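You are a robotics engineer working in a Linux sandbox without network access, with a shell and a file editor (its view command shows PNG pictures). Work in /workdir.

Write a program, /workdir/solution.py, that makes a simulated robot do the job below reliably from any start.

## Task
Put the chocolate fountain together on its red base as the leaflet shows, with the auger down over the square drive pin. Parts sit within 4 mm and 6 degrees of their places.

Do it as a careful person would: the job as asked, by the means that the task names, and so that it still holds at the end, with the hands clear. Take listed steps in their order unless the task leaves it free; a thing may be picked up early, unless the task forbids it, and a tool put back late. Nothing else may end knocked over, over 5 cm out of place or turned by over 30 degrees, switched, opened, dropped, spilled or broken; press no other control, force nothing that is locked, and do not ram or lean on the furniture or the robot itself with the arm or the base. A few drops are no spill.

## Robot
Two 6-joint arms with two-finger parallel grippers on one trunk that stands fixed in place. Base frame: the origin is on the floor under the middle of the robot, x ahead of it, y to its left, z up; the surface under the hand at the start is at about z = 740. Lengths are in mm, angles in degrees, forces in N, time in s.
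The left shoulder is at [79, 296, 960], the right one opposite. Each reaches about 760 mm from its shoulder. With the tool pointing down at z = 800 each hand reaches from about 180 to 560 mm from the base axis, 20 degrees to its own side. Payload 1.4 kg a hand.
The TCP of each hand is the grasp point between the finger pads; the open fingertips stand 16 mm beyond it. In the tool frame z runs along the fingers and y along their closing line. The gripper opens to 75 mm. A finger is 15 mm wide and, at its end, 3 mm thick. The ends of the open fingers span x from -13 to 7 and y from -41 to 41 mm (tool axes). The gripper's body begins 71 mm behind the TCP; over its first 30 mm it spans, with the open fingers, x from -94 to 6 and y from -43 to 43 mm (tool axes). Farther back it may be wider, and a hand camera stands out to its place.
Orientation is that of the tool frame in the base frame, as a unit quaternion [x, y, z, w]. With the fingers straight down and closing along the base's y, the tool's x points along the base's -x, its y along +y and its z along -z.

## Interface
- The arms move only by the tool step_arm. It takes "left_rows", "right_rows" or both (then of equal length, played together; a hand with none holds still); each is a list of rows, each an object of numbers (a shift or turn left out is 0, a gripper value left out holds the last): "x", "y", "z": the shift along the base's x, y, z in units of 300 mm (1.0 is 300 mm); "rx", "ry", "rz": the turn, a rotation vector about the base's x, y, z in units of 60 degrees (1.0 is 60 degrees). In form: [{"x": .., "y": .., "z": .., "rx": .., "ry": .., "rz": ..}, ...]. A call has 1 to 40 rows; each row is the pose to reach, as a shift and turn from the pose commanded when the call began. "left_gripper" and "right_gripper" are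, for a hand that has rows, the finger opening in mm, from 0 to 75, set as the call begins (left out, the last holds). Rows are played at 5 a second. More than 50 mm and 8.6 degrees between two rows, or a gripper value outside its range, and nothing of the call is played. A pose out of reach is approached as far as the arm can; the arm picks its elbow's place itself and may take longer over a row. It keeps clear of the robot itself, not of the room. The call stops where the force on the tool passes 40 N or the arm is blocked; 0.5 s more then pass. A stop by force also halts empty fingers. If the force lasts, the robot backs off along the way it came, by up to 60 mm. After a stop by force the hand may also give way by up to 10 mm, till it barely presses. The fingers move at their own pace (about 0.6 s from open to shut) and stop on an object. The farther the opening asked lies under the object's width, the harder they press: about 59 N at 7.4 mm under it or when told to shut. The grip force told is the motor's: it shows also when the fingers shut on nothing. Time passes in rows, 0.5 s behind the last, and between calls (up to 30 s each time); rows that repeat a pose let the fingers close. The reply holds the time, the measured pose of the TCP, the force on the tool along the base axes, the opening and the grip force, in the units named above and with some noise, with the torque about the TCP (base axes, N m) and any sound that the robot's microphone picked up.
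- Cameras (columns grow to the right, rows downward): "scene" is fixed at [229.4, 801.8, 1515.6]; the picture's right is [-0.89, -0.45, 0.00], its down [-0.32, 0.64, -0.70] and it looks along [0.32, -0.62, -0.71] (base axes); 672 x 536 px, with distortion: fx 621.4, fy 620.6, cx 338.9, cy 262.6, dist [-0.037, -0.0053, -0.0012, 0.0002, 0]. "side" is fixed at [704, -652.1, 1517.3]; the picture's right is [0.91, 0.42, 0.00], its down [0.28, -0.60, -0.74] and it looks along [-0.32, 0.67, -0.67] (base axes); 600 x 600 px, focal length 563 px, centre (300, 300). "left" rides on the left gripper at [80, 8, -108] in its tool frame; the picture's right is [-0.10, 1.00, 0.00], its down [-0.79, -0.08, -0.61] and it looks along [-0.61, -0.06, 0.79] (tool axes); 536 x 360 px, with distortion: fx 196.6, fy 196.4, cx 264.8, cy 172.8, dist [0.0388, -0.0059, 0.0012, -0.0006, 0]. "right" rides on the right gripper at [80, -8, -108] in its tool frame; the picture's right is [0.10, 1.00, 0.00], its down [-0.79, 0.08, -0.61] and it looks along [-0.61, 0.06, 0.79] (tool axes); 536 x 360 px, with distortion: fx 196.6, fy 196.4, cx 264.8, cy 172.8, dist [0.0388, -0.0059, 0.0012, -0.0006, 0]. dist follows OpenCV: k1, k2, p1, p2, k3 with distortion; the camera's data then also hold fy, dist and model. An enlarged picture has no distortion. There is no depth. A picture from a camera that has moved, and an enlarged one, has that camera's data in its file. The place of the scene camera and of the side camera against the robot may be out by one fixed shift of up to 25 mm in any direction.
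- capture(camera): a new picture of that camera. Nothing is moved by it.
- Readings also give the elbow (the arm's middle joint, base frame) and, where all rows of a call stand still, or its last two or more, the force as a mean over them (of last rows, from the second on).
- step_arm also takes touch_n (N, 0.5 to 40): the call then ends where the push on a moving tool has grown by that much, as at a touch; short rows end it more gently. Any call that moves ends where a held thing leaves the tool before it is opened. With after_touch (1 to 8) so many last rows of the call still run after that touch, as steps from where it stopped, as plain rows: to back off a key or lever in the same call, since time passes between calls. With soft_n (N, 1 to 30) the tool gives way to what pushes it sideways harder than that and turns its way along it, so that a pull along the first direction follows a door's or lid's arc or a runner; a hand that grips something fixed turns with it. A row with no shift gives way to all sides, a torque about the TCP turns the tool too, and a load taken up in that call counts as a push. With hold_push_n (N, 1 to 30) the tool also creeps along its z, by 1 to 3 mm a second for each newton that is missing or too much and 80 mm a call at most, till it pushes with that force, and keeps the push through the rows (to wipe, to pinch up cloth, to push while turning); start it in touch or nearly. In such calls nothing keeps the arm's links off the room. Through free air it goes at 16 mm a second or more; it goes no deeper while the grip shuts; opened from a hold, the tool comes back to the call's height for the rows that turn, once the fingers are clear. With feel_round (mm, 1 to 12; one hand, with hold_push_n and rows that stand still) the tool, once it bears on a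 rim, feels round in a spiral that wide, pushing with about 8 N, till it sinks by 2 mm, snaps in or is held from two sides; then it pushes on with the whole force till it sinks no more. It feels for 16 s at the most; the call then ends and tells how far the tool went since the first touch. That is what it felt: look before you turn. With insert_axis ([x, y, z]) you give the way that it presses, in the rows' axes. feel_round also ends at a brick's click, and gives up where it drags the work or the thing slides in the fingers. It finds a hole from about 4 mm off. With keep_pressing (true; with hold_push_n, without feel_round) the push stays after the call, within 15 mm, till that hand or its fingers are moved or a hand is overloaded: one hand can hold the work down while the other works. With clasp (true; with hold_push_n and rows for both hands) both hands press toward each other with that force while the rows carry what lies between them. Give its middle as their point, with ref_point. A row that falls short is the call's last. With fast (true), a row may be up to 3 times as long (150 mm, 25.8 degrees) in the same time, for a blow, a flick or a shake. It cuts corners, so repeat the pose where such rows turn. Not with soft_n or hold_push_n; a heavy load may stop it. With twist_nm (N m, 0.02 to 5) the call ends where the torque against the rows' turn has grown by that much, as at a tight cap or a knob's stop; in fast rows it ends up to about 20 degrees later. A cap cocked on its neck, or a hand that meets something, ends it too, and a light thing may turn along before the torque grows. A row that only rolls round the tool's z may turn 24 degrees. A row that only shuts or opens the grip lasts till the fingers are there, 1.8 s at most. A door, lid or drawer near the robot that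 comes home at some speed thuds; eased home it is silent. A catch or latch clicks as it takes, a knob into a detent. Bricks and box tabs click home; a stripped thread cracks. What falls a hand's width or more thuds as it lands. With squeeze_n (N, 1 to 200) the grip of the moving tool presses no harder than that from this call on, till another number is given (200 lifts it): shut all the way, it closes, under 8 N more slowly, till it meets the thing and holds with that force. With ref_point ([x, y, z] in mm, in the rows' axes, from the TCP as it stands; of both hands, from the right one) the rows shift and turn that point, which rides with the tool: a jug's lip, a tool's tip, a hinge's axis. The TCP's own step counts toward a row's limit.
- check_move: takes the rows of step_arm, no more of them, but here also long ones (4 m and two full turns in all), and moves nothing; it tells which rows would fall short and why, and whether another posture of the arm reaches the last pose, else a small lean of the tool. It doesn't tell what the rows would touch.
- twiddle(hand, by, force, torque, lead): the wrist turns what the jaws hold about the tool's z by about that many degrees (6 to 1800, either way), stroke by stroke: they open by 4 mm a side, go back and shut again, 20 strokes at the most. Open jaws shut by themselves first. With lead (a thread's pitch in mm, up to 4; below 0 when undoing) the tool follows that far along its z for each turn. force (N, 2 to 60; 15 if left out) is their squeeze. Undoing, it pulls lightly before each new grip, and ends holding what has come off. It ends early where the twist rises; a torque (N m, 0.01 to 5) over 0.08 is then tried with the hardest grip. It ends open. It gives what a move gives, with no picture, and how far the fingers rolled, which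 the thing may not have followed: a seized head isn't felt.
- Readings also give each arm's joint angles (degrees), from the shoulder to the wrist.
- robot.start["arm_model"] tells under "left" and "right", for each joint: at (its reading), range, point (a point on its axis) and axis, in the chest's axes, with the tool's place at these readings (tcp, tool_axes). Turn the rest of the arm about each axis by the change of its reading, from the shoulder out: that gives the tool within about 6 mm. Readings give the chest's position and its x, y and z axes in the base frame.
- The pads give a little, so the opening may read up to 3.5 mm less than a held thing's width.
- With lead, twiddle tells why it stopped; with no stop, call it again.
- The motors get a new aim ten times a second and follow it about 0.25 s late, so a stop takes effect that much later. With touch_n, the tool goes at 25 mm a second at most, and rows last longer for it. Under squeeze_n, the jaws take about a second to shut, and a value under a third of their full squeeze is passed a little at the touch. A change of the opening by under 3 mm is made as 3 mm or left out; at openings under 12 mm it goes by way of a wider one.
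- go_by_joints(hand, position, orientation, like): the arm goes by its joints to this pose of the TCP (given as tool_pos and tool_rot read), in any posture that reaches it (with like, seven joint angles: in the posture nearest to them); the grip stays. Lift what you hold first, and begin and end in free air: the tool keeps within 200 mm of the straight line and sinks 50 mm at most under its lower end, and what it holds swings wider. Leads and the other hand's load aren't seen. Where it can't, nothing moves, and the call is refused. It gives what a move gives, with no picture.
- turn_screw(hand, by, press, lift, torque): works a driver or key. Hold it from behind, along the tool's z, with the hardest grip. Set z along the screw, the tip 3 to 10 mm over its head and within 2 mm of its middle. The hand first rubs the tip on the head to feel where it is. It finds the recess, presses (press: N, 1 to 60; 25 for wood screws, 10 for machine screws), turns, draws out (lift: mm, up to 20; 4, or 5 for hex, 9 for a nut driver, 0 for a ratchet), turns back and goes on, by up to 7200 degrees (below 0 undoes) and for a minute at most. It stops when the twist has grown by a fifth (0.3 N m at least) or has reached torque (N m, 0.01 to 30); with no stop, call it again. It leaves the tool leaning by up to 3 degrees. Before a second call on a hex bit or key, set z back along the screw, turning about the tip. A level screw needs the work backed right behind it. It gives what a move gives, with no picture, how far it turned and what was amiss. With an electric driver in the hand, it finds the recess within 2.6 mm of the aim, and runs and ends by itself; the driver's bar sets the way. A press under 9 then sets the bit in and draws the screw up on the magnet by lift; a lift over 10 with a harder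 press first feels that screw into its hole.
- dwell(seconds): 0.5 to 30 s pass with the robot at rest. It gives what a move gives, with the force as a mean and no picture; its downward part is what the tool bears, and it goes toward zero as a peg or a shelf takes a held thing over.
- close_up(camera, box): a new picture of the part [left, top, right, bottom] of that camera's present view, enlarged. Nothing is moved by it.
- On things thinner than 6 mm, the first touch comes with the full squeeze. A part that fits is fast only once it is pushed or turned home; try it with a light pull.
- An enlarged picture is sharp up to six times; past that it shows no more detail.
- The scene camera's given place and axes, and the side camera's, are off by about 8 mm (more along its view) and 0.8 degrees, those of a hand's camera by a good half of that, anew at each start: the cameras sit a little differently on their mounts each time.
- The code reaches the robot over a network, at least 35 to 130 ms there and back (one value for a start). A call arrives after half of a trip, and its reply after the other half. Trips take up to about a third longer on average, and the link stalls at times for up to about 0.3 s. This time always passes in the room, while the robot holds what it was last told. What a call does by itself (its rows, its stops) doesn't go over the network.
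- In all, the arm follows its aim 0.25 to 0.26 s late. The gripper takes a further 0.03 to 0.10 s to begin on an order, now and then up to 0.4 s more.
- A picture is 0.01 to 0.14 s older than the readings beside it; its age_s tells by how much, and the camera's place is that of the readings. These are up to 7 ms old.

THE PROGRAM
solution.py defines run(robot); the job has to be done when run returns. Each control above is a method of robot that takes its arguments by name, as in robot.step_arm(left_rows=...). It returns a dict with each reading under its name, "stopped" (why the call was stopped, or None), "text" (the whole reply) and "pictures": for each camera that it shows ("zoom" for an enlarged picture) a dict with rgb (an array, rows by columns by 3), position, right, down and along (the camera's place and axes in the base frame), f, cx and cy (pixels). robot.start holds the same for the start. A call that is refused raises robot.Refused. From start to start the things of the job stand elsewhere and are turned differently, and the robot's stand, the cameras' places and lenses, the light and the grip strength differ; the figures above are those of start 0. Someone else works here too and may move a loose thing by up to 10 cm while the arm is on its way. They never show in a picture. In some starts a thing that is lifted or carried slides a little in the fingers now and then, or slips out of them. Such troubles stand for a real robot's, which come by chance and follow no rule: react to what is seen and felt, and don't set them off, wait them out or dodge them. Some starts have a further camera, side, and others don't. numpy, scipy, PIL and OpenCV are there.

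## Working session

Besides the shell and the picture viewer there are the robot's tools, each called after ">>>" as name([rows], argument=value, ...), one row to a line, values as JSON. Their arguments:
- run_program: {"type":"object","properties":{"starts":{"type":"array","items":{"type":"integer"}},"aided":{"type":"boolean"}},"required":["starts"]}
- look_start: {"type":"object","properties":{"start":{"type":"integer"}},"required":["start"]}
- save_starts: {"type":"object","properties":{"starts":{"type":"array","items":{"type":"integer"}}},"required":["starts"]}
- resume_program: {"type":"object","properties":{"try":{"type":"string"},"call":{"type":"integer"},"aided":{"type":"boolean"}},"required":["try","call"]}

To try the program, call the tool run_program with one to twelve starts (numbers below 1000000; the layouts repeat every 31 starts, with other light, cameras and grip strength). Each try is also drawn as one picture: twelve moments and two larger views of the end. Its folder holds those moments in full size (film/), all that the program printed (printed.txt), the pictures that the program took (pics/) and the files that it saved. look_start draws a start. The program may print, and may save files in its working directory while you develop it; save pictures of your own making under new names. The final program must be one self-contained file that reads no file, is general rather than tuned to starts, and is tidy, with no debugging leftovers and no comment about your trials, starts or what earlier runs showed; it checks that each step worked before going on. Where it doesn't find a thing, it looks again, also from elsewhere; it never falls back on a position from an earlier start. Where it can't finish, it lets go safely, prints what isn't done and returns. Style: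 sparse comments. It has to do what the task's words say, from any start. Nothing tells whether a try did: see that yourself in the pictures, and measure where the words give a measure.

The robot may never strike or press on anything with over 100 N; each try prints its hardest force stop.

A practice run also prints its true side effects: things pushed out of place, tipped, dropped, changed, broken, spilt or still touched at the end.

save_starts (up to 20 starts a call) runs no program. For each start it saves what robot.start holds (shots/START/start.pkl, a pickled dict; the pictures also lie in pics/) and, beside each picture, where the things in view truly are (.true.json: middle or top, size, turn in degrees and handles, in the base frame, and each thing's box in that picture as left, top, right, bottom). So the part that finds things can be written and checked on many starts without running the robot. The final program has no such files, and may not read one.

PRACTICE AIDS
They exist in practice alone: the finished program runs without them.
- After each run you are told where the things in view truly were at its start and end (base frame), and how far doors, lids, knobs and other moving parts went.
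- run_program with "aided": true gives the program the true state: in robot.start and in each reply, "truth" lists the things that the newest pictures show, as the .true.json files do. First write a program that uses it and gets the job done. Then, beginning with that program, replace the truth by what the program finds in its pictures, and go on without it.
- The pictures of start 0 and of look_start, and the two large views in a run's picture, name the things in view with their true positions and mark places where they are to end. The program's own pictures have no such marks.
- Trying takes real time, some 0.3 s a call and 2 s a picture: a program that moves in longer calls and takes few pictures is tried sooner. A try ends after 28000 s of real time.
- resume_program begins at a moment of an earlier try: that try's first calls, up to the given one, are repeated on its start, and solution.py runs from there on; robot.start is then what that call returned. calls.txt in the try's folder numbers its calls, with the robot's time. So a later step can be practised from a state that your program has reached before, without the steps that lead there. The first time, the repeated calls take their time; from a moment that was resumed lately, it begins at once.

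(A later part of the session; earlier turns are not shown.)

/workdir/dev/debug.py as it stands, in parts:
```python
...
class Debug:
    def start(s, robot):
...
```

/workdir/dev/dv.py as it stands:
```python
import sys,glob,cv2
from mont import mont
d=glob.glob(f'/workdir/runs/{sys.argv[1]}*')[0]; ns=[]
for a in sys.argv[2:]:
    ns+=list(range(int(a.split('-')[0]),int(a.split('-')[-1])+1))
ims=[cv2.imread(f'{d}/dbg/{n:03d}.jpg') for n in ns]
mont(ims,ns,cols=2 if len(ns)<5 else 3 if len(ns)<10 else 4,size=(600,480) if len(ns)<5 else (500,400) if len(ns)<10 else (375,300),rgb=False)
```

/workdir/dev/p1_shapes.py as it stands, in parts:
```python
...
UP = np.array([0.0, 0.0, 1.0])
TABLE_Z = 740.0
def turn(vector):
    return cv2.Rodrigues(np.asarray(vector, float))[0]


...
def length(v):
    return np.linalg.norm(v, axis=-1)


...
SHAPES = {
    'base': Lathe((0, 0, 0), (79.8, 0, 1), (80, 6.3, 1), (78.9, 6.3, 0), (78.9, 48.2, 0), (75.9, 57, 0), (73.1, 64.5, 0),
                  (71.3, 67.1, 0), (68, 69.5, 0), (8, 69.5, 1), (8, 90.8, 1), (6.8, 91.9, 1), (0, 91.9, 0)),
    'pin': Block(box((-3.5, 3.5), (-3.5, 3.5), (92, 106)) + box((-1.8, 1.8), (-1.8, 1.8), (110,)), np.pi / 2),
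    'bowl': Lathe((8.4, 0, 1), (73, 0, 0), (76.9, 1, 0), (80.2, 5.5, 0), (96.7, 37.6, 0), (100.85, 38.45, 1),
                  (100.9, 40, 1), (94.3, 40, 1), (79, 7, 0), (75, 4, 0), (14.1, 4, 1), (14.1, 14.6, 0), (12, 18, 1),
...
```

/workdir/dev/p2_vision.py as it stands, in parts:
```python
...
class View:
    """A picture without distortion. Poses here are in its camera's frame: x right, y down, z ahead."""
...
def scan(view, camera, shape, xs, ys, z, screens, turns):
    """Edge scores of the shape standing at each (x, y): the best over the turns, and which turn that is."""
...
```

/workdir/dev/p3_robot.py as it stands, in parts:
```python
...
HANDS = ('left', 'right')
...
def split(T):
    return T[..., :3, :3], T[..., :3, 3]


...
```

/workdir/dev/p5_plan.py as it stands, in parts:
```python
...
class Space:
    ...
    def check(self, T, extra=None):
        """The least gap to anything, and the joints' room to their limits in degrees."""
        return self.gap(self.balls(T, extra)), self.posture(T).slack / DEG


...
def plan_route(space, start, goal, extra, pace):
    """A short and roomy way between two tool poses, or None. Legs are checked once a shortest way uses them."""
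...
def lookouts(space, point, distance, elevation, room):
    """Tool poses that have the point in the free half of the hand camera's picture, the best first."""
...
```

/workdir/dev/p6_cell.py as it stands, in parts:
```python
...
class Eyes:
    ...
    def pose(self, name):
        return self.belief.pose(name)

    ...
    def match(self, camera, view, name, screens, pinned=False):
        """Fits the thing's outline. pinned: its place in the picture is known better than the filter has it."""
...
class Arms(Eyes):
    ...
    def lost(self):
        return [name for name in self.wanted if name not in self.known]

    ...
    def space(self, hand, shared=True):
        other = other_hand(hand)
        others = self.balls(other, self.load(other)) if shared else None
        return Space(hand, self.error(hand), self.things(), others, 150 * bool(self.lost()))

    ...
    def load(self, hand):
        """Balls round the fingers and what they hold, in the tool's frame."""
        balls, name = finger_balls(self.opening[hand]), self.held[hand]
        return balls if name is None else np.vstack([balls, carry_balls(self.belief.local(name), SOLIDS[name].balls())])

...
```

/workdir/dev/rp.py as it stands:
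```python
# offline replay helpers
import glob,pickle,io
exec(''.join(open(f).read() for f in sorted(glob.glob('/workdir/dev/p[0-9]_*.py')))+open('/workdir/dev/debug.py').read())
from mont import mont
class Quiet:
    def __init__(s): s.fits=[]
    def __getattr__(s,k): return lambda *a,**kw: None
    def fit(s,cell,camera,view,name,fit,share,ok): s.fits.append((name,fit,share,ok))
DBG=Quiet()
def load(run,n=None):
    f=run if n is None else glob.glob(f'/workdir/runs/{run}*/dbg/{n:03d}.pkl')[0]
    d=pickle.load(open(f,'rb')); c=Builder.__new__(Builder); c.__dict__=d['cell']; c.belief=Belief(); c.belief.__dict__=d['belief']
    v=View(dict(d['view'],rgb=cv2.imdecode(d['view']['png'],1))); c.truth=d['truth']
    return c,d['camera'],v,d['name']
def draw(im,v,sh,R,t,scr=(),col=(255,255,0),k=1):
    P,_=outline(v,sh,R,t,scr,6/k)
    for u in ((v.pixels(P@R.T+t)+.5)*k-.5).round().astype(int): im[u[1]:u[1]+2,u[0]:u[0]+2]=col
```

```bash
cd /workdir/runs/011_start7; grep -n -E "mv |=====|STATE|TROUBLE|route" log.txt | cut -c1-200 | head -60
```

```text
2:  1  route l 12 gap 23 slack 13
3:  2  mv l 12r [-45.   88.4  44.7] err [0.8 0.3 0.8] [ 0.2  0.2 -0.2] F [1 1 1] st [-0.8 -0.3 -0.8] op 74.9
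5:  3  route r 31 gap 23 slack 2
6:  4  mv r 31r [ -33.2 -507.9   45.9] err [ 0.5 -0.4  0.1] [-0.1  0.1 -0. ] F [ 0  0 -1] st [-0.4  0.3 -0.1] op 74.9
35: 23 STATE found cpu 13 auger [-6.1  8.3  0. ] yaw -100.5; base [-6.6  7.1  0.1]; bowl [-6.   8.4 -0. ]; crown [-4.9  8.8 -0. ]; large tier [-5.1  8.5  0. ]; leaflet [-24.4   7.1  -0. ] yaw 3.7; lon
36: 23  route r 19 gap 66 slack 34
37: 24  mv r 19r [ -7.7 346.3 -80.6] err [ 0.2 -0.2  1.4] [ 0.5 -0.1 -0. ] F [-1 -2 -1] st [-0.4  0.6 -1.3] op 74.9
40: 26 STATE calibrated cpu 15 auger [-1.2  1.4  0. ] yaw -100.4; base [-1.1  0.3  0.1]; bowl [-0.9  1.5 -0. ]; crown [0.9 1.8 0. ]; large tier [ 0.7  1.3 -0. ]; leaflet [-24.3   0.3  -0. ] yaw 2.5; l
41: 26  route r 19 gap 62 slack 32
42: 27  mv r 19r [  12.3 -346.1   82.4] err [-0.6  2.1 -2.6] [0.1 0.2 0.3] F [-1  0 -3] st [-0.1 -1.2  1.4] op 74.9
43: 27  route l 18 gap 66 slack 15
44: 28  mv l 18r [ -73.6 -277.3  -81. ] err [49.3 32.1 18.4] [-1.6 -2.  20.1] F [ 0  1 -1] st [-50.  -32.  -18.6] op 74.9
46: 30 STATE calibrated cpu 17 auger [0.8 0.6 0. ] yaw -100.4; base [ 0.8 -0.1  0.2]; bowl [ 1.1  1.1 -0.1]; crown [2.5 1.3 0. ]; large tier [ 2.2  0.8 -0.1]; leaflet [-23.1  -0.3  -0.1] yaw 2.7; long
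47: 30 ===== bowl None
50: 30  route l 16 gap 27 slack 22
51: 31  mv l 16r [ 122.8  244.4 -155.2] err [ 0.2 -0.  -0.7] [-0.2  0.  -0.3] F [ 3  2 -1] st [-50.1 -31.4 -18.2] op 74.9
54: 36  mv l 4r [ 46.1  38.1 -37.2] err [-0.8 -0.7  0.6] [-0.   0.1 -0.1] F [-1 -2  1] st [-47.6 -30.7 -18.8] op 74.9
56: 39  mv l 1r [ 1.9  1.7 -7.9] err [ 1.8 -0.6 -0.5] [-0.   0.  -0.1] F [-2 -1  1] st [-47.9 -30.  -18.8] op 74.9
57: 40  mv l 1r [-1.8  0.6  0. ] err [1.8 0.5 0.6] [ 0.2 -0.2  0. ] F [ 2  2 -1] st [-49.6 -30.5 -19.4] op 74.9
58: 41  mv l 1r [-1.8 -0.4 -5.1] err [0.3 1.5 0.3] [ 0.2 -0.1 -0.1] F [0 0 2] st [-49.9 -32.  -19.7] op 74.9
59: 42  mv l 1r [-0.3 -1.5 -0. ] err [ 0.2 -0.3 -0.8] [-0.  0. -0.] F [ 2  2 -1] st [-50.1 -31.7 -18.9] op 74.9
61: 45  mv l 1r [ 2.1 -0.8 -0. ] err [-0.   0.3 -0.5] [ 0. -0. -0.] F [-2 -1  2] st [-48.1 -32.2 -18.4] op 74.9
62: 46  mv l 1r [ 0.  -0.3  0.9] err [-0.2  0.2 -0.7] [-0.  -0.   0.1] F [ 0  0 -1] st [-47.9 -32.4 -17.7] op 74.9
64: 47  mv l 5r [0. 0. 0.] err [ 0.2 -0.3  0. ] [-0.1 -0.2  0.3] F [1 0 0] st [-48.1 -32.1 -17.7] op 26.9
67: 48  mv l 2r [ 0.  -0.1 12. ] err [-6.8 -5.2 -8.4] [-1.   1.8 -0.2] F [ 0  1 -3] st [-41.2 -26.8  -9.2] op 26.9
69: 49  mv l 2r [ 6.8  5.2 12. ] err [-1.4 -0.9 -1.2] [-0.3  0.4 -0. ] F [ 0  1 -3] st [-39.8 -25.9  -8.1] op 26.9
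71: 50  mv l 2r [ 1.4  0.9 12. ] err [ 0.1 -0.3 -0.2] [ 0.1  0.  -0.1] F [-1  0 -3] st [-39.9 -25.6  -7.9] op 26.9
73: 51  mv l 2r [-0.   0.2 12. ] err [ 0.2  0.4 -0.7] [ 0.1  0.  -0.1] F [-1 -1 -2] st [-40.1 -26.   -7.2] op 26.9
79: 56 ===== bowl left
81: 56  route l 16 gap 40 slack 49
83: 57  mv l 16r [  13.5 -211.7  107.7] err [1.5 5.4 2.8] [-0.5  0.2  0.2] F [ 0  0 -3] st [-41.8 -31.4  -9.9] op 26.9
84: 57  route r 28 gap 61 slack 33
85: 58  mv r 28r [ 64.2 619.7 -85.3] err [ 0.4 -3.  -0.5] [-0.4  0.1 -0.1] F [-1  0  1] st [-0.1  2.9  0.8] op 74.9
93: 66  mv l 2r [ -2.4  -6.4 -25.1] err [0.8 0.7 2.1] [ 0.1 -0.4  0.1] F [-1  1 -1] st [-41.7 -31.8 -12.2] op 26.9
94: 67  mv l 1r [-0.9 -0.7 -0. ] err [-0.2  0.9 -0.9] [-0.   0.1 -0. ] F [ 1  0 -2] st [-41.5 -32.7 -11.3] op 26.9
96: 68  mv l 1r [ 0.3 -0.9 -0. ] err [-0.4 -0.3 -0.4] [ 0. -0. -0.] F [-1  0 -2] st [-41.2 -32.4 -10.9] op 26.9
102: 74  mv l 1r [ 1.2  0.9 -0. ] err [ 0.4  0.1 -0.7] [-0.1 -0.1  0. ] F [-2  0 -3] st [-40.4 -32.  -10.5] op 26.9
104: 75  mv l 1r [-0.3 -0.1 -7.6] err [ 0.7 -0.   1.2] [ 0.1 -0.2  0. ] F [-3  0 -2] st [-41.1 -32.  -11.7] op 26.9
107: 76  mv l 1r [-0.8  0.  -5.1] err [ 0.2 -0.2  1.2] [-0.  -0.2 -0. ] F [ 0  0 -2] st [-41.3 -31.8 -12.9] op 26.9
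110: 77  mv l 1r [-0.2  0.3 -3.5] err [-0.3  0.1 -0.3] [ 0.2 -0.2  0. ] F [-3  1 -2] st [-41.  -31.9 -12.6] op 26.9
113: 78  mv l 1r [ 0.3 -0.1 -2.5] err [ 0.4  0.  -0. ] [ 0.2 -0.1  0. ] F [-1 -1 -2] st [-41.4 -31.9 -12.6] op 26.9
116: 79  mv l 1r [-0.4 -0.  -2.5] err [ 0.1  0.3 -0.3] [0.1 0.4 0. ] F [ 1  0 -3] st [-41.5 -32.3 -12.2] op 26.9
119: 80  mv l 1r [-0.2 -0.3 -2.5] err [-0.6 -0.2 -1.4] [ 0.1 -0.2  0. ] F [ 0  0 -2] st [-40.9 -32.1 -10.9] op 26.9
127: 86  mv l 1r [ 1.5  0.7 -3.1] err [ 0.2  0.2 -0.1] [-0.3  0.1  0. ] F [ 0 -1 -2] st [-40.2 -31.8 -11.1] op 26.9
129: 87  mv l 1r [-0.3 -0.2 -2.5] err [ 0.8 -0.5  1.5] [-0.2 -0.4 -0.1] F [0 1 1] st [-40.9 -31.3 -12.6] op 26.9
131: 88  mv l 1r [-0.8  0.5  0. ] err [ 0.4 -0.3 -0.4] [ 0.2 -0.2 -0.1] F [-1  0 -3] st [-41.3 -31.  -12.2] op 26.9
134: 89  mv l 1r [-0.4  0.3 -2.5] err [-0.1  0.4  0.6] [-0.1  0.2  0.1] F [ 1  0 -1] st [-41.2 -31.4 -12.7] op 26.9
137: 90  mv l 1r [ 0.1 -0.4 -2.5] err [-0.   0.7 -0.6] [-0.1  0.2  0.1] F [ 2  0 -2] st [-41.2 -32.1 -12.1] op 26.9
140: 91  mv l 1r [-0.  -0.7 -2.5] err [-0.5  0.1  0.3] [-0.  -0.1 -0. ] F [ 0  0 -2] st [-40.7 -32.2 -12.5] op 26.9
143: 92  mv l 1r [ 0.4 -0.2 -7.2] err [ 0.6 -0.9  0.3] [ 0.  -0.1 -0.1] F [ 0  0 -2] st [-41.3 -31.3 -12.7] op 26.9
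146: 93  mv l 1r [-0.7  0.9 -4.4] err [0.4 0.1 0.2] [-0.  -0.2 -0. ] F [ 0  0 -2] st [-41.7 -31.4 -12.9] op 26.9
149: 94  mv l 1r [-0.4 -0.2 -2.7] err [ 0.1 -0.5  0.5] [ 0.  -0.2 -0.1] F [ 1 -1  0] st [-41.7 -30.8 -13.4] op 26.9
152: 95  mv l 1r [-0.1  0.5 -2.5] err [ 0.1  0.1 -1. ] [0.2 0.1 0. ] F [-3  0 -3] st [-41.8 -30.9 -12.4] op 26.9
155: 96  mv l 1r [-0.1 -0.1 -2.5] err [ 0.  -0.5  1. ] [ 0.2  0.3 -0.1] F [0 1 0] st [-41.9 -30.4 -13.4] op 26.9
157: 97  mv l 1r [-0.   0.5 -2.5] err [1.  0.7 1.2] [-0.  -0.3 -0. ] F [1 0 1] st [-42.9 -31.1 -14.6] op 26.9
160: 98  mv l 1r [ 0.1 -0.1 15.5] err [-1.2  0.5 -4.3] [-0.   0.1  0.1] F [ 2  0 -4] st [-41.7 -31.5 -10.3] op 26.9
166:104  mv l 1r [ 0.8  0.1 -4.1] err [0.1 0.1 1.8] [ 0.   0.1 -0. ] F [ 0  0 -2] st [-41.1 -31.6 -12.5] op 26.9
169:105  mv l 1r [-0.1 -0.1 -3.1] err [0.2 0.1 0.5] [ 0.   0.1 -0. ] F [-2 -1 -2] st [-41.3 -31.7 -13.1] op 26.9
172:106  mv l 1r [-0.3 -0.1 -2.5] err [-0.1 -0.3 -0.1] [ 0.  -0.1 -0. ] F [ 0  0 -1] st [-41.2 -31.4 -13. ] op 26.9
175:107  mv l 1r [ 0.1  0.3 -2.5] err [0.2 0.1 0.1] [ 0.  -0.1 -0. ] F [-1  0 -1] st [-41.4 -31.5 -13. ] op 26.9
```

```bash
cd /workdir/runs/011_start7; python3 - <<'E'
import pickle,numpy as np
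f=open('moves.pkl','rb')
while True:
    try: n,k,kw,r=pickle.load(f)
    except EOFError: break
    if n in (27,28,29): print(n,k,r['text'],r['stopped']); print(list(r.keys()))
    if n==28: print(np.round([[row[a] for a in ('x','y','z','rx','ry','rz')] for row in kw['left_rows']]*np.array([300]*3+[60]*3),1))
E
sed -n 25,34p calls.txt | cut -c1-300
```

```text
27 step_arm time_s: 39.3
left_tool_pos: [237.5, 476.7, 1030.2]
left_tool_rot: [-0.363, 0.882, 0.116, 0.276]
left_ft_force: [0.7, -0.1, 1.1]
left_moment: [-0.01, 0.01, 0.0]
left_opening: 74.9
left_grip_force: 0.0
left_joint angles: [-44.7, -26.3, 0.0, 117.3, 54.1, 90.3, 0.0]
left_elbow: [-9.2, 232.0, 1197.1]
right_tool_pos: [241.5, -475.5, 1030.3]
right_tool_rot: [0.334, 0.897, -0.119, 0.262]
right_ft_force: [-1.4, 0.0, -3.0]
right_moment: [-0.03, -0.01, 0.02]
right_opening: 74.9
right_grip_force: 0.1
right_joint angles: [-42.8, -24.5, 0.0, 115.8, 55.3, 91.2, -2.3]
right_elbow: [-6.1, -239.0, 1199.9]
right joints allow a turn about the tool's z of: [130.0, -120.0]
chest position: [0.0, -0.2, 960.0]
chest axes: [[1.0, 0.0, 0.0], [0.0, 1.0, 0.0], [0.0, 0.0, 1.0]] None
['stopped', 'text', 'time_s', 'left_tool_pos', 'left_tool_rot', 'left_ft_force', 'left_moment', 'left_opening', 'left_grip_force', 'left_joint angles', 'left_elbow', 'right_tool_pos', 'right_tool_rot', 'right_ft_force', 'right_moment', 'right_opening', 'right_grip_force', 'right_joint angles', 'right_elbow', "right joints allow a turn about the tool's z of", 'chest position', 'chest axes', 'truth']
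28 step_arm time_s: 43.9
left_tool_pos: [213.2, 231.5, 967.6]
left_tool_rot: [0.201, 0.95, -0.051, 0.232]
left_ft_force: [0.5, 0.9, -0.6]
left_moment: [0.0, 0.02, 0.02]
left_opening: 74.9
left_grip_force: 0.1
left_joint angles: [23.8, -40.9, 0.0, 135.2, 58.2, 89.7, 0.0]
left_elbow: [-79.9, 362.0, 1160.1]
left hand out of reach, approached as far as the arm can: row 15 (row 15: the arm would meet the robot's body; short by 16.0 mm and 5.0 degrees)
right_tool_pos: [240.8, -476.1, 1030.8]
right_tool_rot: [0.335, 0.897, -0.12, 0.262]
right_ft_force: [-0.1, 0.2, -1.0]
right_moment: [-0.01, 0.02, -0.03]
right_opening: 74.9
right_grip_force: 0.0
right_joint angles: [-43.1, -24.5, 0.0, 115.7, 55.3, 91.1, -2.4]
right_elbow: [-5.0, -239.1, 1199.9]
left joints allow a turn about the tool's z of: [120.0, -120.0]
chest position: [0.0, -0.2, 960.0]
chest axes: [[1.0, 0.0, 0.0], [0.0, 1.0, 0.0], [0.0, 0.0, 1.0]] None
['stopped', 'text', 'time_s', 'left_tool_pos', 'left_tool_rot', 'left_ft_force', 'left_moment', 'left_opening', 'left_grip_force', 'left_joint angles', 'left_elbow', 'left hand out of reach, approached as far as the arm can', 'right_tool_pos', 'right_tool_rot', 'right_ft_force', 'right_moment', 'right_opening', 'right_grip_force', 'right_joint angles', 'right_elbow', "left joints allow a turn about the tool's z of", 'chest position', 'chest axes', 'truth']
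[[  10.1  -19.7   -4.5   -0.4    0.4   -4.9]
 [  18.1  -39.8   -9.    -0.7    0.8   -9.9]
 [  24.   -60.1  -13.5   -1.     1.3  -14.8]
 [  28.   -80.4  -18.    -1.3    1.8  -19.7]
 [  30.  -100.5  -22.5   -1.5    2.3  -24.7]
 [  30.1 -120.2  -27.    -1.7    2.8  -29.6]
 [  28.4 -139.4  -31.5   -1.9    3.4  -34.6]
 [  25.  -157.8  -36.    -2.     4.   -39.5]
 [  20.  -175.3  -40.5   -2.1    4.6  -44.4]
 [  13.6 -191.9  -45.    -2.1    5.3  -49.3]
 [   5.7 -207.3  -49.5   -2.     5.9  -54.3]
 [  -3.3 -221.5  -54.    -2.     6.6  -59.2]
 [ -13.3 -234.4  -58.5   -1.8    7.3  -64.1]
 [ -24.3 -245.9  -63.    -1.6    8.   -69. ]
 [ -35.9 -256.   -67.5   -1.4    8.7  -73.9]
 [ -48.2 -264.6  -72.    -1.1    9.4  -78.8]
 [ -60.8 -271.7  -76.5   -0.8   10.2  -83.7]
 [ -73.6 -277.3  -81.    -0.3   10.9  -88.6]]
29 dwell time_s: 45.0
left_tool_pos: [213.2, 231.5, 967.6]
left_tool_rot: [0.201, 0.95, -0.051, 0.232]
left_ft_force: [0.6, -0.6, 0.7]
left_mean force: [-0.01, 0.61, 0.31]
left_moment: [0.0, -0.03, -0.01]
left_opening: 74.9
left_grip_force: 0.0
left_joint angles: [23.8, -40.9, 0.0, 135.2, 58.2, 89.7, 0.0]
left_elbow: [-79.9, 362.0, 1160.1]
right_tool_pos: [240.8, -476.1, 1030.9]
right_tool_rot: [0.335, 0.897, -0.12, 0.263]
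right_ft_force: [0.2, 0.4, 0.2]
right_mean force: [0.18, 0.66, -0.6]
right_moment: [0.0, 0.02, -0.02]
right_opening: 74.9
right_grip_force: 0.1
right_joint angles: [-43.1, -24.5, 0.0, 115.7, 55.3, 91.1, -2.4]
right_elbow: [-5.0, -239.1, 1199.9]
chest position: [0.0, -0.2, 960.0]
chest axes: [[1.0, 0.0, 0.0], [0.0, 1.0, 0.0], [0.0, 0.0, 1.0]] None
['stopped', 'text', 'time_s', 'left_tool_pos', 'left_tool_rot', 'left_ft_force', 'left_mean force', 'left_moment', 'left_opening', 'left_grip_force', 'left_joint angles', 'left_elbow', 'right_tool_pos', 'right_tool_rot', 'right_ft_force', 'right_mean force', 'right_moment', 'right_opening', 'right_grip_force', 'right_joint angles', 'right_elbow', 'chest position', 'chest axes', 'truth']
25 33.9 s dwell
26 34.0 s capture
27 39.3 s step_arm
28 43.9 s step_arm
29 45.0 s dwell
30 45.0 s capture
31 52.2 s step_arm
32 53.3 s dwell
33 53.3 s capture
34 54.7 s dwell
```

```bash
cd /workdir/runs; python3 - <<'E'
import pickle,numpy as np,glob,re,collections
c=collections.Counter()
for d in sorted(glob.glob('0*')):
    try: f=open(d+'/moves.pkl','rb')
    except: continue
    while True:
        try: n,k,kw,r=pickle.load(f)
        except Exception: break
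        for l in r.get('text','').split('\n'):
            if re.match(r'^(time_s|left_|right_|chest)',l): continue
            c[(re.sub(r'[-\d.]+','#',l)[:200])]+=1
for k,v in c.most_common(40): print(v,k)
E
```

```text
5809 left joints allow a turn about the tool's z of: [#, #]
518 right joints allow a turn about the tool's z of: [#, #]
2 stopped in row # (left hand): the held thing left the tool; the commanded pose is now the measured one
1 heard: thud, thud
1 heard: thud
1 right hand out of reach, approached as far as the arm can: row # (row #: the arm would meet the robot's body; short by # mm and # degrees)
1 left hand out of reach, approached as far as the arm can: row # (row #: the arm would meet the robot's body; short by # mm and # degrees)
```

```bash
cd /workdir/runs; python3 - <<'E'
import pickle,numpy as np,glob,re,collections
for d in sorted(glob.glob('0*')):
    try: f=open(d+'/moves.pkl','rb')
    except: continue
    while True:
        try: n,k,kw,r=pickle.load(f)
        except Exception: break
        if 'out of reach' in r.get('text','') : print(d,n,[l for l in r['text'].split('\n') if 'angles' in l or 'tool_' in l or 'reach' in l or 'elbow' in l])
E
for d in 011_*; do echo == $d; grep -E "TROUBLE|WIDER|relay|set down" $d/log.txt | cut -c1-140 | head -12; grep route $d/log.txt | awk '{if(m==""||$6<m)m=$6} END{print "min gap",m}'; tail -1 $d/log.txt; done
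```

```text
011_start10 22 ['left_tool_pos: [236.7, 477.4, 1030.8]', 'left_tool_rot: [-0.367, 0.882, 0.117, 0.273]', 'left_joint angles: [-44.8, -25.9, 0.0, 116.8, 54.6, 90.5, 0.2]', 'left_elbow: [-7.9, 233.0, 1197.1]', 'right_tool_pos: [183.1, -170.8, 954.6]', 'right_tool_rot: [-0.389, 0.893, 0.09, 0.205]', 'right_joint angles: [46.1, -36.9, 0.0, 136.4, 54.6, 89.4, -0.9]', 'right_elbow: [-35.8, -400.1, 1171.0]', "right hand out of reach, approached as far as the arm can: row 20 (row 20: the arm would meet the robot's body; short by 15.0 mm and 5.0 degrees)"]
011_start7 28 ['left_tool_pos: [213.2, 231.5, 967.6]', 'left_tool_rot: [0.201, 0.95, -0.051, 0.232]', 'left_joint angles: [23.8, -40.9, 0.0, 135.2, 58.2, 89.7, 0.0]', 'left_elbow: [-79.9, 362.0, 1160.1]', "left hand out of reach, approached as far as the arm can: row 15 (row 15: the arm would meet the robot's body; short by 16.0 mm and 5.0 degrees)", 'right_tool_pos: [240.8, -476.1, 1030.8]', 'right_tool_rot: [0.335, 0.897, -0.12, 0.262]', 'right_joint angles: [-43.1, -24.5, 0.0, 115.7, 55.3, 91.1, -2.4]', 'right_elbow: [-5.0, -239.1, 1199.9]']
== 011_start0
 33 relay? short tube -4.9 -0.8 left
 59 set down short tube (array([ 480., -150.,  740.]), np.float64(-0.4049552646048401)) -0.4
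 87 relay? crown -inf -2.4 right
 95 TROUBLE the crown is not where it was 
107 relay? crown -inf -2.4 right
133 set down crown (array([ 560., -150.,  740.]), np.float64(-2.418520056255175)) -2.5
185 TROUBLE the bowl slipped out of the left hand 
min gap 23
881 END cpu 185
== 011_start10
115 WIDER peg block (np.float64(0.35), np.float64(0.2)) 0.72
min gap 21
1035 END cpu 199
== 011_start12
 19 WIDER peg block (np.float64(0.61), np.float64(5.2)) 0.61
 33 WIDER leaflet (np.float64(0.66), np.float64(5.4)) 0.8
 37 relay? short tube -inf -0.7 left
 61 set down short tube (array([640., 370., 740.]), np.float64(-0.019769171082431574)) -0.1
213 WIDER peg block (np.float64(0.28), np.float64(0.5)) 0.68
min gap 23
762 END cpu 158
== 011_start13
min gap 21
680 END cpu 157
== 011_start15
 27 relay? crown -inf -1.5 left
 50 set down crown (array([600., 330., 740.]), np.float64(-0.19714951744734416)) -0.2
min gap 23
691 END cpu 138
== 011_start19
144 WIDER short tube (np.float64(0.63), np.float64(6.4)) 0.65
147 WIDER peg block (np.float64(0.29), np.float64(0.8)) 0.73
min gap 15
713 END cpu 159
== 011_start21
 37 relay? long tube -inf -1.0 left
 64 set down long tube (array([440., -70., 740.]), np.float64(-0.8309464753634681)) -0.8
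290 WIDER bowl (np.float64(0.81), np.float64(7.0)) 0.82
min gap 23
748 END cpu 154
== 011_start27
 34 WIDER bowl (np.float64(0.4), np.float64(4.7)) 0.75
154 WIDER peg block (np.float64(0.34), np.float64(1.6)) 0.66
min gap 23
785 END cpu 180
== 011_start3
 49 TROUBLE not found: auger 
 86 TROUBLE not found: auger 
min gap 23
 86 END cpu 38
== 011_start6
 32 relay? small tier -inf -30.0 right
 63 WIDER auger (np.float64(0.8), np.float64(6.7)) 0.82
125 relay? small tier -inf -30.0 right
171 WIDER long tube (np.float64(0.33), np.float64(2.1)) 0.56
209 relay? small tier -inf -30.0 right
304 relay? small tier -inf -30.0 right
461 relay? small tier -inf -0.0 right
483 set down small tier (array([471.6, -43.6, 740. ]), np.float64(-0.027784134749422117)) -0.0
min gap 23
873 END cpu 175
== 011_start7
 26 WIDER leaflet (np.float64(0.78), np.float64(5.4)) 0.82
 30 relay? large tier -5.6 -5.0 left
 56 WIDER leaflet (np.float64(0.77), np.float64(5.2)) 0.77
136 TROUBLE the bowl does not go down 
226 TROUBLE the bowl does not go down 
315 TROUBLE the bowl does not go down 
408 TROUBLE the bowl does not go down 
499 TROUBLE the bowl does not go down 
585 TROUBLE the bowl does not go down 
676 TROUBLE the bowl does not go down 
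766 TROUBLE the bowl does not go down 
857 TROUBLE the bowl does not go down 
min gap 23
1931 END cpu 448
== 011_start8
149 WIDER long tube (np.float64(0.56), np.float64(5.6)) 0.78
152 WIDER peg block (np.float64(0.28), np.float64(0.6)) 0.79
336 WIDER large tier (np.float64(0.85), np.float64(4.6)) 0.85
596 WIDER small tier (np.float64(0.84), np.float64(6.2)) 0.84
min gap 23
730 END cpu 155
```

```bash
cd /workdir/runs/011_start3; cut -c1-220 log.txt | head -90; cat /workdir/dev/f1.py; cat /workdir/dev/t_scan.py
```

```text
  1 fingers left 0.91
  1  route l 11 gap 23 slack 14
  2  mv l 11r [  0.9 -12.9  46.1] err [-1.2  0.2  0.6] [-0.2  0.  -0.2] F [1 0 1] st [ 1.2 -0.2 -0.6] op 74.9
  3 fingers right 0.91
  3  route r 11 gap 23 slack 9
  4  mv r 11r [-46.1 -44.9  24.3] err [ 0.2  1.1 -0.8] [0.3 0.3 0.2] F [2 0 1] st [-0.3 -1.1  0.8] op 74.9
  6 pic 0 scene x1.0 
  7 candidate scene base [428. 198.] 0.66 True 1
  7 pic 1 scene x3.8 ba66/100/s1n20
  8 candidate scene base [434. 264.] 0.24 False 1
  8 pic 2 scene x3.9 !ba24/100/s1n16
  9 candidate scene leaflet [810. -50.] 0.83 True 1
  9 pic 3 scene x1.3 le83/100/s2n19
 10 candidate scene bowl [506. 429.] 0.77 True 1
 10 pic 4 scene x4.5 bo77/100/s2n19
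 11 candidate scene large tier [452. -30.] 0.72 True 1
 11 pic 5 scene x3.9 lati72/100/s2n15
 12 candidate scene small tier [ 533. -255.] 0.7 True 1
 12 pic 6 scene x4.4 smti70/100/s2n15
 13 candidate scene long tube [620. 201.] 0.78 True 1
 13 pic 7 scene x4.8 lotu78/100/s1n14
 14 candidate scene short tube [ 626. -108.] 0.79 True 1
 14 pic 8 scene x4.5 shtu79/100/s2n14
 15 candidate scene crown [614.  27.] 0.71 True 1
 15 pic 9 scene x5.6 cr71/100/s1n14
 17 pic 10 side x1.0 bo89/100/s1n18 ba70/100/s1n6 le81/100/s2n8 lati62/100/s1n2 lotu67/100/s0n1 smti50/100/s1n1 shtu70/100/s0n1 cr56/100/s0n1
 18 candidate side peg block [788. 261.] 0.29 False 0
 18 pic 11 side x5.1 !pebl29/100/s2n15
 19 candidate side peg block [ 332. -468.] 0.4 True 1
 19 pic 12 side x6.0 pebl40/100/s4n15
 20 candidate side peg block [ 368. -471.] 0.48 True 2
 20 pic 13 side x6.0 pebl48/100/s5n15
 22 pic 14 side x6.0 !au6/96/s1n8 pebl47/96/s4n6
 24 pic 15 scene x1.0 le79/75/s1n4 ba67/100/s1n1 bo70/100/s1n1 lati58/100/s1n1 smti51/100/s0n1 lotu58/100/s1n0 shtu73/100/s1n1 cr53/100/s0n0
 27 pic 16 side x1.0 bo89/100/s1n4 ba68/100/s1n1 le82/100/s2n4 lati62/100/s1n1 lotu66/100/s0n1 smti51/100/s1n1 shtu72/100/s0n0 pebl59/100/s0n0 cr58/100/s0n0
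 29 pic 17 side x6.0 !au6/100/s1n7 pebl47/96/s4n5
 29  route l 5 gap 23 slack 34
 30  mv l 5r [ 77.8 -85.   -0.3] err [-1.1 -0.6 -1.3] [-0.2 -0.1 -0.1] F [-1  1  0] st [2.  0.1 1. ] op 74.9
 30  route r 5 gap 23 slack 34
 31  mv r 5r [76.9 83.8  1.3] err [-1.4 -0.9  0.7] [ 0.1 -0.1 -0.1] F [0 0 0] st [1.3 0.2 0.6] op 74.9
 33 pic 18 scene x1.0 le80/75/s1n3 ba67/100/s1n1 bo70/100/s1n1 lati52/99/s1n1 smti52/100/s0n1 lotu58/100/s1n0 shtu73/100/s1n1 cr54/100/s0n0
 36 pic 19 side x1.0 bo89/100/s1n3 ba66/100/s0n1 le82/100/s2n3 lati54/100/s1n1 lotu67/100/s0n1 smti51/100/s0n0 shtu71/100/s0n0 pebl59/100/s0n0 cr58/100/s0n0
 38 pic 20 side x6.0 !au6/96/s2n7 pebl43/96/s4n4
 38  route l 11 gap 23 slack 31
 39  mv l 11r [-190.5  140.1    1.2] err [2.2 0.3 2.1] [ 0.1 -0.   0.1] F [0 2 0] st [-0.2 -0.2 -1.2] op 74.9
 39  route r 11 gap 23 slack 31
 40  mv r 11r [-190.5 -139.4   -1.2] err [ 1.4 -1.9  0.7] [-0.5 -0.   0.2] F [ 1  1 -1] st [-0.4  1.3 -0.6] op 74.9
 42 pic 21 scene x1.0 le78/75/s1n3 ba67/100/s1n0 bo68/100/s1n1 lati57/100/s1n1 smti52/100/s0n1 lotu58/100/s1n0 shtu73/100/s0n0 cr54/100/s0n0
 45 pic 22 side x1.0 bo89/100/s1n3 ba66/100/s0n1 le82/100/s2n2 lati60/100/s1n0 lotu66/100/s0n0 smti51/100/s0n0 shtu71/100/s0n0 pebl58/100/s0n0 cr58/100/s0n0
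 47 pic 23 side x6.0 !au5/100/s0n7 pebl48/96/s3n3
 47  route r 6 gap 23 slack 32
 48  mv r 6r [113.6  56.9  -0.6] err [-0.8  1.2 -1. ] [ 0.5  0.5 -0.5] F [ 1  1 -2] st [0.7 0.1 0.5] op 74.9
 48  route l 6 gap 23 slack 32
 49  mv l 6r [113.6 -55.3  -1.8] err [ 0.3 -0.5 -1.2] [-0.2  0.2 -0. ] F [-2 -1 -2] st [0.6 0.3 0.3] op 74.9
 49 TROUBLE not found: auger 
 52 pic 24 scene x1.0 le79/75/s1n2 ba67/100/s1n0 bo69/100/s1n1 lati58/100/s1n0 smti53/100/s0n0 lotu57/100/s1n0 shtu72/100/s0n0 cr54/100/s0n0
 52 pic 25 side x1.0 bo89/100/s1n2 ba67/100/s0n1 le83/100/s1n2 lati64/100/s1n0 lotu66/100/s0n0 smti53/100/s0n0 shtu71/100/s0n0 pebl60/100/s0n0 cr59/100/s0n0
 54 pic 26 scene x1.0 le79/75/s1n2 ba68/100/s1n0 bo69/100/s1n1 lati57/100/s1n0 smti51/100/s0n0 lotu59/100/s1n0 shtu73/100/s0n0 cr54/100/s0n0
 57 pic 27 side x1.0 bo89/100/s1n2 ba67/100/s0n1 le82/100/s1n2 lati62/100/s1n0 lotu66/100/s0n0 smti52/100/s0n0 shtu72/100/s0n0 pebl60/100/s0n0 cr58/100/s0n0
 59 pic 28 side x6.0 !au5/98/s1n7 pebl48/96/s3n3
 61 pic 29 scene x1.0 le78/75/s1n2 ba68/100/s1n0 bo68/100/s1n1 lati56/100/s1n0 smti50/100/s0n0 lotu59/100/s1n0 shtu73/100/s0n0 cr56/100/s0n0
 64 pic 30 side x1.0 bo89/100/s1n2 ba66/100/s0n0 le82/100/s1n2 lati62/100/s0n0 lotu66/100/s0n0 smti52/100/s0n0 shtu71/100/s0n0 pebl58/100/s0n0 cr57/100/s0n0
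 66 pic 31 side x6.0 !au6/96/s1n7 pebl47/96/s3n3
 66  route l 5 gap 23 slack 34
 67  mv l 5r [ 76.3 -84.1   0.9] err [-0.4 -0.6 -0.1] [ 0.1  0.  -0.1] F [-1  0 -1] st [0.7 0.9 0.1] op 74.9
 67  route r 5 gap 23 slack 34
 68  mv r 5r [77.3 83.3  0.7] err [-1.3 -0.4 -1. ] [ 0.1  0.1 -0.2] F [-2  1 -2] st [1.6 0.4 1.2] op 74.9
 70 pic 32 scene x1.0 le78/75/s1n2 ba67/100/s1n0 bo70/100/s0n0 lati52/91/s0n0 smti54/100/s0n0 lotu60/100/s1n0 shtu72/100/s0n0 cr56/100/s0n0
 73 pic 33 side x1.0 bo89/100/s1n2 ba67/95/s0n0 le83/100/s1n1 lati56/97/s1n0 lotu66/100/s0n0 smti52/100/s0n0 shtu71/100/s0n0 pebl58/100/s0n0 cr58/100/s0n0
 75 pic 34 side x6.0 !au5/96/s1n7 pebl42/96/s3n2
 75  route l 11 gap 23 slack 31
 76  mv l 11r [-191.3  140.1    0. ] err [0.6 0.2 0.3] [0.3 0.1 0.1] F [0 1 1] st [ 0.   0.7 -0.3] op 74.9
 76  route r 10 gap 23 slack 31
 77  mv r 10r [-190.7 -139.     0.9] err [ 2.1 -0.1  0.5] [-0.5  0.1  0.4] F [2 0 1] st [-0.9  0.6  0.6] op 74.9
 79 pic 35 scene x1.0 le78/75/s1n2 ba68/100/s1n0 bo69/100/s0n0 lati59/100/s1n0 smti51/100/s0n0 lotu59/100/s0n0 shtu73/100/s0n0 cr54/100/s0n0
 82 pic 36 side x1.0 bo89/100/s1n2 ba67/100/s0n0 le82/100/s1n1 lati63/100/s0n0 lotu66/100/s0n0 smti50/100/s0n0 shtu70/100/s0n0 pebl59/100/s0n0 cr58/100/s0n0
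 84 pic 37 side x6.0 !au6/99/s1n7 pebl47/96/s3n2
 84  route r 6 gap 23 slack 31
 85  mv r 6r [112.7  55.1  -0.4] err [-1.7 -0.3  0.7] [ 0.3  0.3 -0.5] F [ 1 -1  1] st [0.9 0.9 0. ] op 74.9
 85  route l 6 gap 23 slack 32
 86  mv l 6r [114.2 -55.1  -0.1] err [-0.2 -0.1 -0.9] [-0.5  0.  -0.1] F [-2  0 -2] st [0.3 0.9 0.8] op 74.9
 86 TROUBLE not found: auger 
 86 END cpu 38
exec(open('rp.py').read())
def recs(run):
    f=open(glob.glob(f'/workdir/runs/{run}*/moves.pkl')[0],'rb'); o=[]
    while True:
        try: o.append(pickle.load(f))
        except EOFError: return o
def series(run,hand='left'):
    R=recs(run); C=read_pose(R[0][3],hand); out=[]
    for n,k,kw,r in R[1:]:
        rows=kw.get(hand+'_rows')
        if rows:
            w=rows[-1]; C=frame(turn(np.array([w.get(a,0) for a in('rx','ry','rz')])*60*DEG)@C[:3,:3],C[:3,3]+300*np.array([w.get(a,0) for a in 'xyz']))
            if r['stopped']: C=read_pose(r,hand)
        T=read_pose(r,hand); out.append((n,len(rows or []),Posture(hand,C).angles/DEG,Posture(hand,T).angles/DEG,C,T,r))
    return out
if __name__=='__main__':
    from mont import plots
    S=series('010_start4')[:280]; n=[s[0] for s in S]; qc=np.array([s[2] for s in S]); q=np.array([s[3] for s in S]); P=[]
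    for j in range(6):
        d=np.r_[0,np.diff(q[:,j])]; P.append((f'j{j}',n,q[:,j]-qc[:,j],[(0,0,255) if a>.03 else (255,0,0) if a<-.03 else (150,150,150) for a in d]))
    plots(P)
exec(open('p1_shapes.py').read()); exec(open('p2_vision.py').read())
import pickle,json,glob,time,sys
NAMES={'fountain base':'base','fountain bowl':'bowl','long tower tube':'long tube','short tower tube':'short tube','large fountain tier':'large tier','small fountain tier':'small tier','fountain crown':'crown','fountain auger':'auger','peg block':'peg block'}
xs,ys=np.arange(180,880,3.),np.arange(-420,740,3.)
for s in range(int(sys.argv[1]),int(sys.argv[2])):
    st=pickle.load(open(f'../shots/{s}/start.pkl','rb')); T={}
    for f in glob.glob(f'../shots/{s}/pics/*.true.json'):
        for t in json.load(open(f))['things']:
            if t['name'] in NAMES: T[NAMES[t['name']]]=np.array(t['centre'][:2])
    T['peg block']=T['auger']
    for cam in('scene','side'):
        v=View(st['pictures'][cam]); t0=time.time(); o=[]
        for n in ['base','bowl','auger','peg block','long tube','large tier','short tube','small tier','crown']:
            sh=SHAPES[n]; turns=[turn(UP*k*sh.period/6) for k in range(6)] if sh.period else [np.eye(3)]
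            sc,_,_=scan(v,(v.R,v.p),sh,xs,ys,752 if n=='auger' else 740,[],turns)
            pk=(sc==cv2.dilate(sc,np.ones((9,9))))&(sc>0.02); i,j=np.nonzero(pk); k=np.argsort(-sc[i,j]); i,j=i[k],j[k]
            d=length(np.c_[xs[i],ys[j]]-T[n]); r=np.nonzero(d<40)[0]
            o.append(f"{n[:2]} {r[0]}:{sc[i[r[0]],j[r[0]]]*100:.0f}/{sc[i[d>=40][0],j[d>=40][0]]*100:.0f}" if len(r) else n[:2]+' -')
        print(s,cam[:2],f'{time.time()-t0:.0f}s g{v.grain:.1f}',' | '.join(o))
```

```bash
cd /workdir/dev; python3 dv.py 011_start3 0 10 11 13
```

```text
(no output)
```

View /workdir/v/a.png

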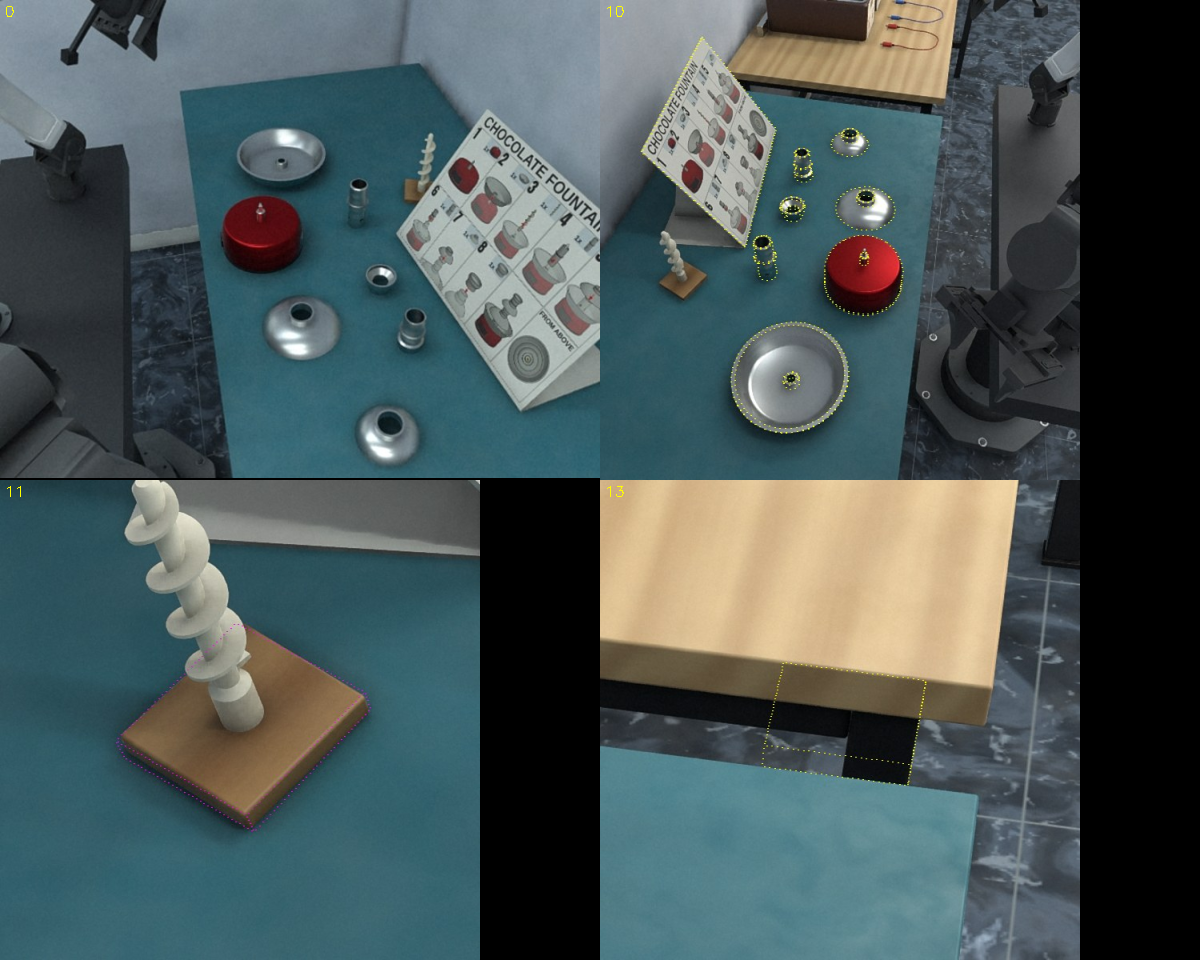

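```bash
cd /workdir/dev; cat > t_aug.py <<'E'
exec(open('p1_shapes.py').read()); exec(open('p2_vision.py').read())
import pickle,json,glob,time,sys
xs,ys=np.arange(170,980,3.),np.arange(-480,780,3.)
for s in range(int(sys.argv[1]),int(sys.argv[2])):
    st=pickle.load(open(f'../shots/{s}/start.pkl','rb')); A=None
    for f in glob.glob(f'../shots/{s}/pics/*.true.json'):
        for t in json.load(open(f))['things']:
            if t['name']=='fountain auger': A=np.array(t['centre'][:2])
    line=f'{s} {A} '
    for cam in('scene','side'):
        if cam not in st['pictures']: continue
        v=View(st['pictures'][cam]); t0=time.time(); S={}
        for n in ['auger','peg block']:
            sh=SHAPES[n]; turns=[turn(UP*k*sh.period/6) for k in range(6)]
            S[n]=scan(v,(v.R,v.p),sh,xs,ys,752 if n=='auger' else 740,[],turns)[0]
        S['both']=S['auger']+0.6*cv2.dilate(S['peg block'],np.ones((3,3)))
        for n,sc in S.items():
            pk=(sc==cv2.dilate(sc,np.ones((11,11))))&(sc>0.02); i,j=np.nonzero(pk); k=np.argsort(-sc[i,j]); i,j=i[k],j[k]
            d=length(np.c_[xs[i],ys[j]]-A); r=np.nonzero(d<40)[0]
            line+=f" {n[:2]} {r[0]}:{sc[i[r[0]],j[r[0]]]*100:.0f}/{sc[i[d>=40][0],j[d>=40][0]]*100:.0f}" if len(r) else ' '+n[:2]+' -'
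        line+=' |'
    print(line,flush=True)
E
(python3 t_aug.py 0 16 > /tmp/a1 &  python3 t_aug.py 16 31 > /tmp/a2; wait); cat /tmp/a1 /tmp/a2
```

```text
0 [699. 378.]  au 0:30/11 pe 0:29/22 bo 0:47/18 | au 0:31/11 pe 0:30/19 bo 0:49/18 |
1 [715. 342.]  au 0:29/16 pe 0:28/25 bo 0:46/18 | au 0:26/11 pe 0:25/19 bo 0:41/18 |
2 [509. 418.]  au 0:30/20 pe 0:26/17 bo 0:46/22 | au 1:16/23 pe 0:22/20 bo 0:35/19 |
3 [777. 267.]  au 0:30/11 pe 28:15/23 bo 0:38/22 | au 0:26/12 pe 0:20/19 bo 0:38/17 |
4 [491. 271.]  au 0:26/20 pe 0:26/19 bo 0:42/22 | au 0:27/12 pe 0:24/20 bo 0:42/19 |
5 [634. 303.]  au 0:23/12 pe 0:24/20 bo 0:38/17 | au 0:25/11 pe 0:27/27 bo 0:41/21 |
6 [711. 259.]  au 402:2/25 pe 183:8/24 bo 277:7/40 | au 0:32/16 pe 0:25/21 bo 0:47/18 |
7 [570. 444.]  au 0:26/13 pe 1:20/23 bo 0:37/17 | au 0:31/21 pe 0:27/19 bo 0:47/31 |
8 [510. 526.]  au 0:24/14 pe 0:26/17 bo 0:39/17 | au 0:33/18 pe 2:22/23 bo 0:46/20 |
9 [479. 464.]  au 2:17/18 pe 7:23/28 bo 0:31/23 | au 0:26/13 pe 0:22/21 bo 0:39/15 |
10 [498. 424.]  au 0:29/14 pe 2:21/22 bo 0:42/25 | au 0:25/17 pe 4:20/23 bo 0:37/21 |
11 [720. 225.]  au 0:30/13 pe 21:14/20 bo 0:37/19 | au 0:29/16 pe 1:26/26 bo 0:45/24 |
12 [728. 241.]  au 0:28/12 pe 0:24/21 bo 0:41/18 | au 0:26/13 pe 3:19/24 bo 0:35/20 |
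13 [719. 332.]  au 0:22/13 pe 80:10/17 bo 0:27/16 | au 0:28/11 pe 0:29/20 bo 0:45/19 |
14 [630. 364.]  au 0:30/13 pe 0:28/19 bo 0:46/18 | au 0:32/19 pe 0:28/23 bo 0:49/20 |
15 [732. 265.]  au 0:32/13 pe 0:30/26 bo 0:49/19 | au 0:29/16 pe 0:28/21 bo 0:46/16 |
16 [630. 348.]  au 0:31/12 pe 0:27/24 bo 0:47/18 | au 0:23/13 pe 0:26/24 bo 0:38/18 |
17 [677. 294.]  au 0:21/14 pe 0:26/20 bo 0:36/20 | au 0:25/18 pe 0:25/25 bo 0:41/23 |
18 [689. 310.]  au 0:31/13 pe 0:22/22 bo 0:44/21 | au 0:29/13 pe 8:21/28 bo 0:41/20 |
19 [670. 390.]  au 0:26/15 pe 0:25/19 bo 0:42/19 | au 0:32/11 pe 0:26/25 bo 0:48/18 |
20 [556. 405.]  au 0:33/17 pe 0:24/16 bo 0:46/23 | au 98:7/12 pe - bo 55:13/20 |
21 [747. 313.]  au 0:32/12 pe 0:20/20 bo 0:44/18 | au 0:30/17 pe 2:17/17 bo 0:41/19 |
22 [631. 412.]  au 0:29/16 pe 0:23/19 bo 0:42/22 | au 0:28/12 pe 0:25/21 bo 0:43/22 |
23 [668. 379.]  au 0:25/12 pe 0:20/18 bo 0:37/17 | au 0:30/14 pe 0:24/19 bo 0:44/18 |
24 [636. 347.]  au 0:29/12 pe 0:28/22 bo 0:45/22 | au 0:35/16 pe 0:28/22 bo 0:52/22 |
25 [640. 361.]  au - pe 120:13/28 bo 6:17/44 | au 0:32/14 pe 0:24/22 bo 0:46/24 |
26 [765. 304.]  au - pe 0:24/21 bo - | au 0:28/14 pe 0:23/19 bo 0:42/17 |
27 [619. 462.]  au 0:25/12 pe 0:25/20 bo 0:40/16 | au 299:3/28 pe 0:27/18 bo 0:43/15 |
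28 [801. 244.]  au 0:30/12 pe 16:14/18 bo 0:35/22 | au 0:26/13 pe 0:29/20 bo 0:43/16 |
29 [691. 382.]  au 0:20/13 pe 0:29/22 bo 0:38/20 | au 0:29/17 pe 0:32/21 bo 0:48/18 |
30 [604. 351.]  au 0:29/10 pe 0:24/15 bo 0:44/18 | au 376:2/30 pe 1:20/21 bo 0:41/17 |
```

```bash
cd /workdir/dev; cat > t_look.py <<'E'
exec(open('rp.py').read())
c,cam,v,_=load('011_start3',21)
print(c.lost())
for hand in HANDS:
    sp=c.space(hand)
    for p in [(450,200),(620,200),(620,-50),(330,450),(780,270)]:
        point=np.r_[p,TABLE_Z]
        L=lookouts(sp,point,340,50,40); L2=lookouts(sp,point,340,50,20)
        print(hand,p,len(L),len(L2), L2[0][:3,3] if L2 else '', [plan_route(sp,c.pose(hand),T,c.load(hand),32) is not None for T in L[:3]])
    print(sp.check(c.pose(hand),c.load(hand)))
E
python3 t_look.py
```

```text
['auger']
left (450, 200) 0 65 [346.9 226.4 926.3] []
left (620, 200) 0 28 [515.2 218.7 926.3] []
left (620, -50) 0 13 [459.5  50.3 948.7] []
left (330, 450) 0 71 [237.  398.3 926.3] []
left (780, 270) 0 9 [590.9 277.9 948.7] []
(np.float64(23.0), np.float64(31.46895459587526))
right (450, 200) 0 15 [357.7  81.6 978.4] []
right (620, 200) 0 6 [ 430.2   30.6 1003.4] []
right (620, -50) 0 24 [522.8 -93.4 926.3] []
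right (330, 450) 0 1 [ 213.   124.9 1079.9] []
right (780, 270) 0 0  []
(np.float64(23.0), np.float64(31.30984214264435))
```

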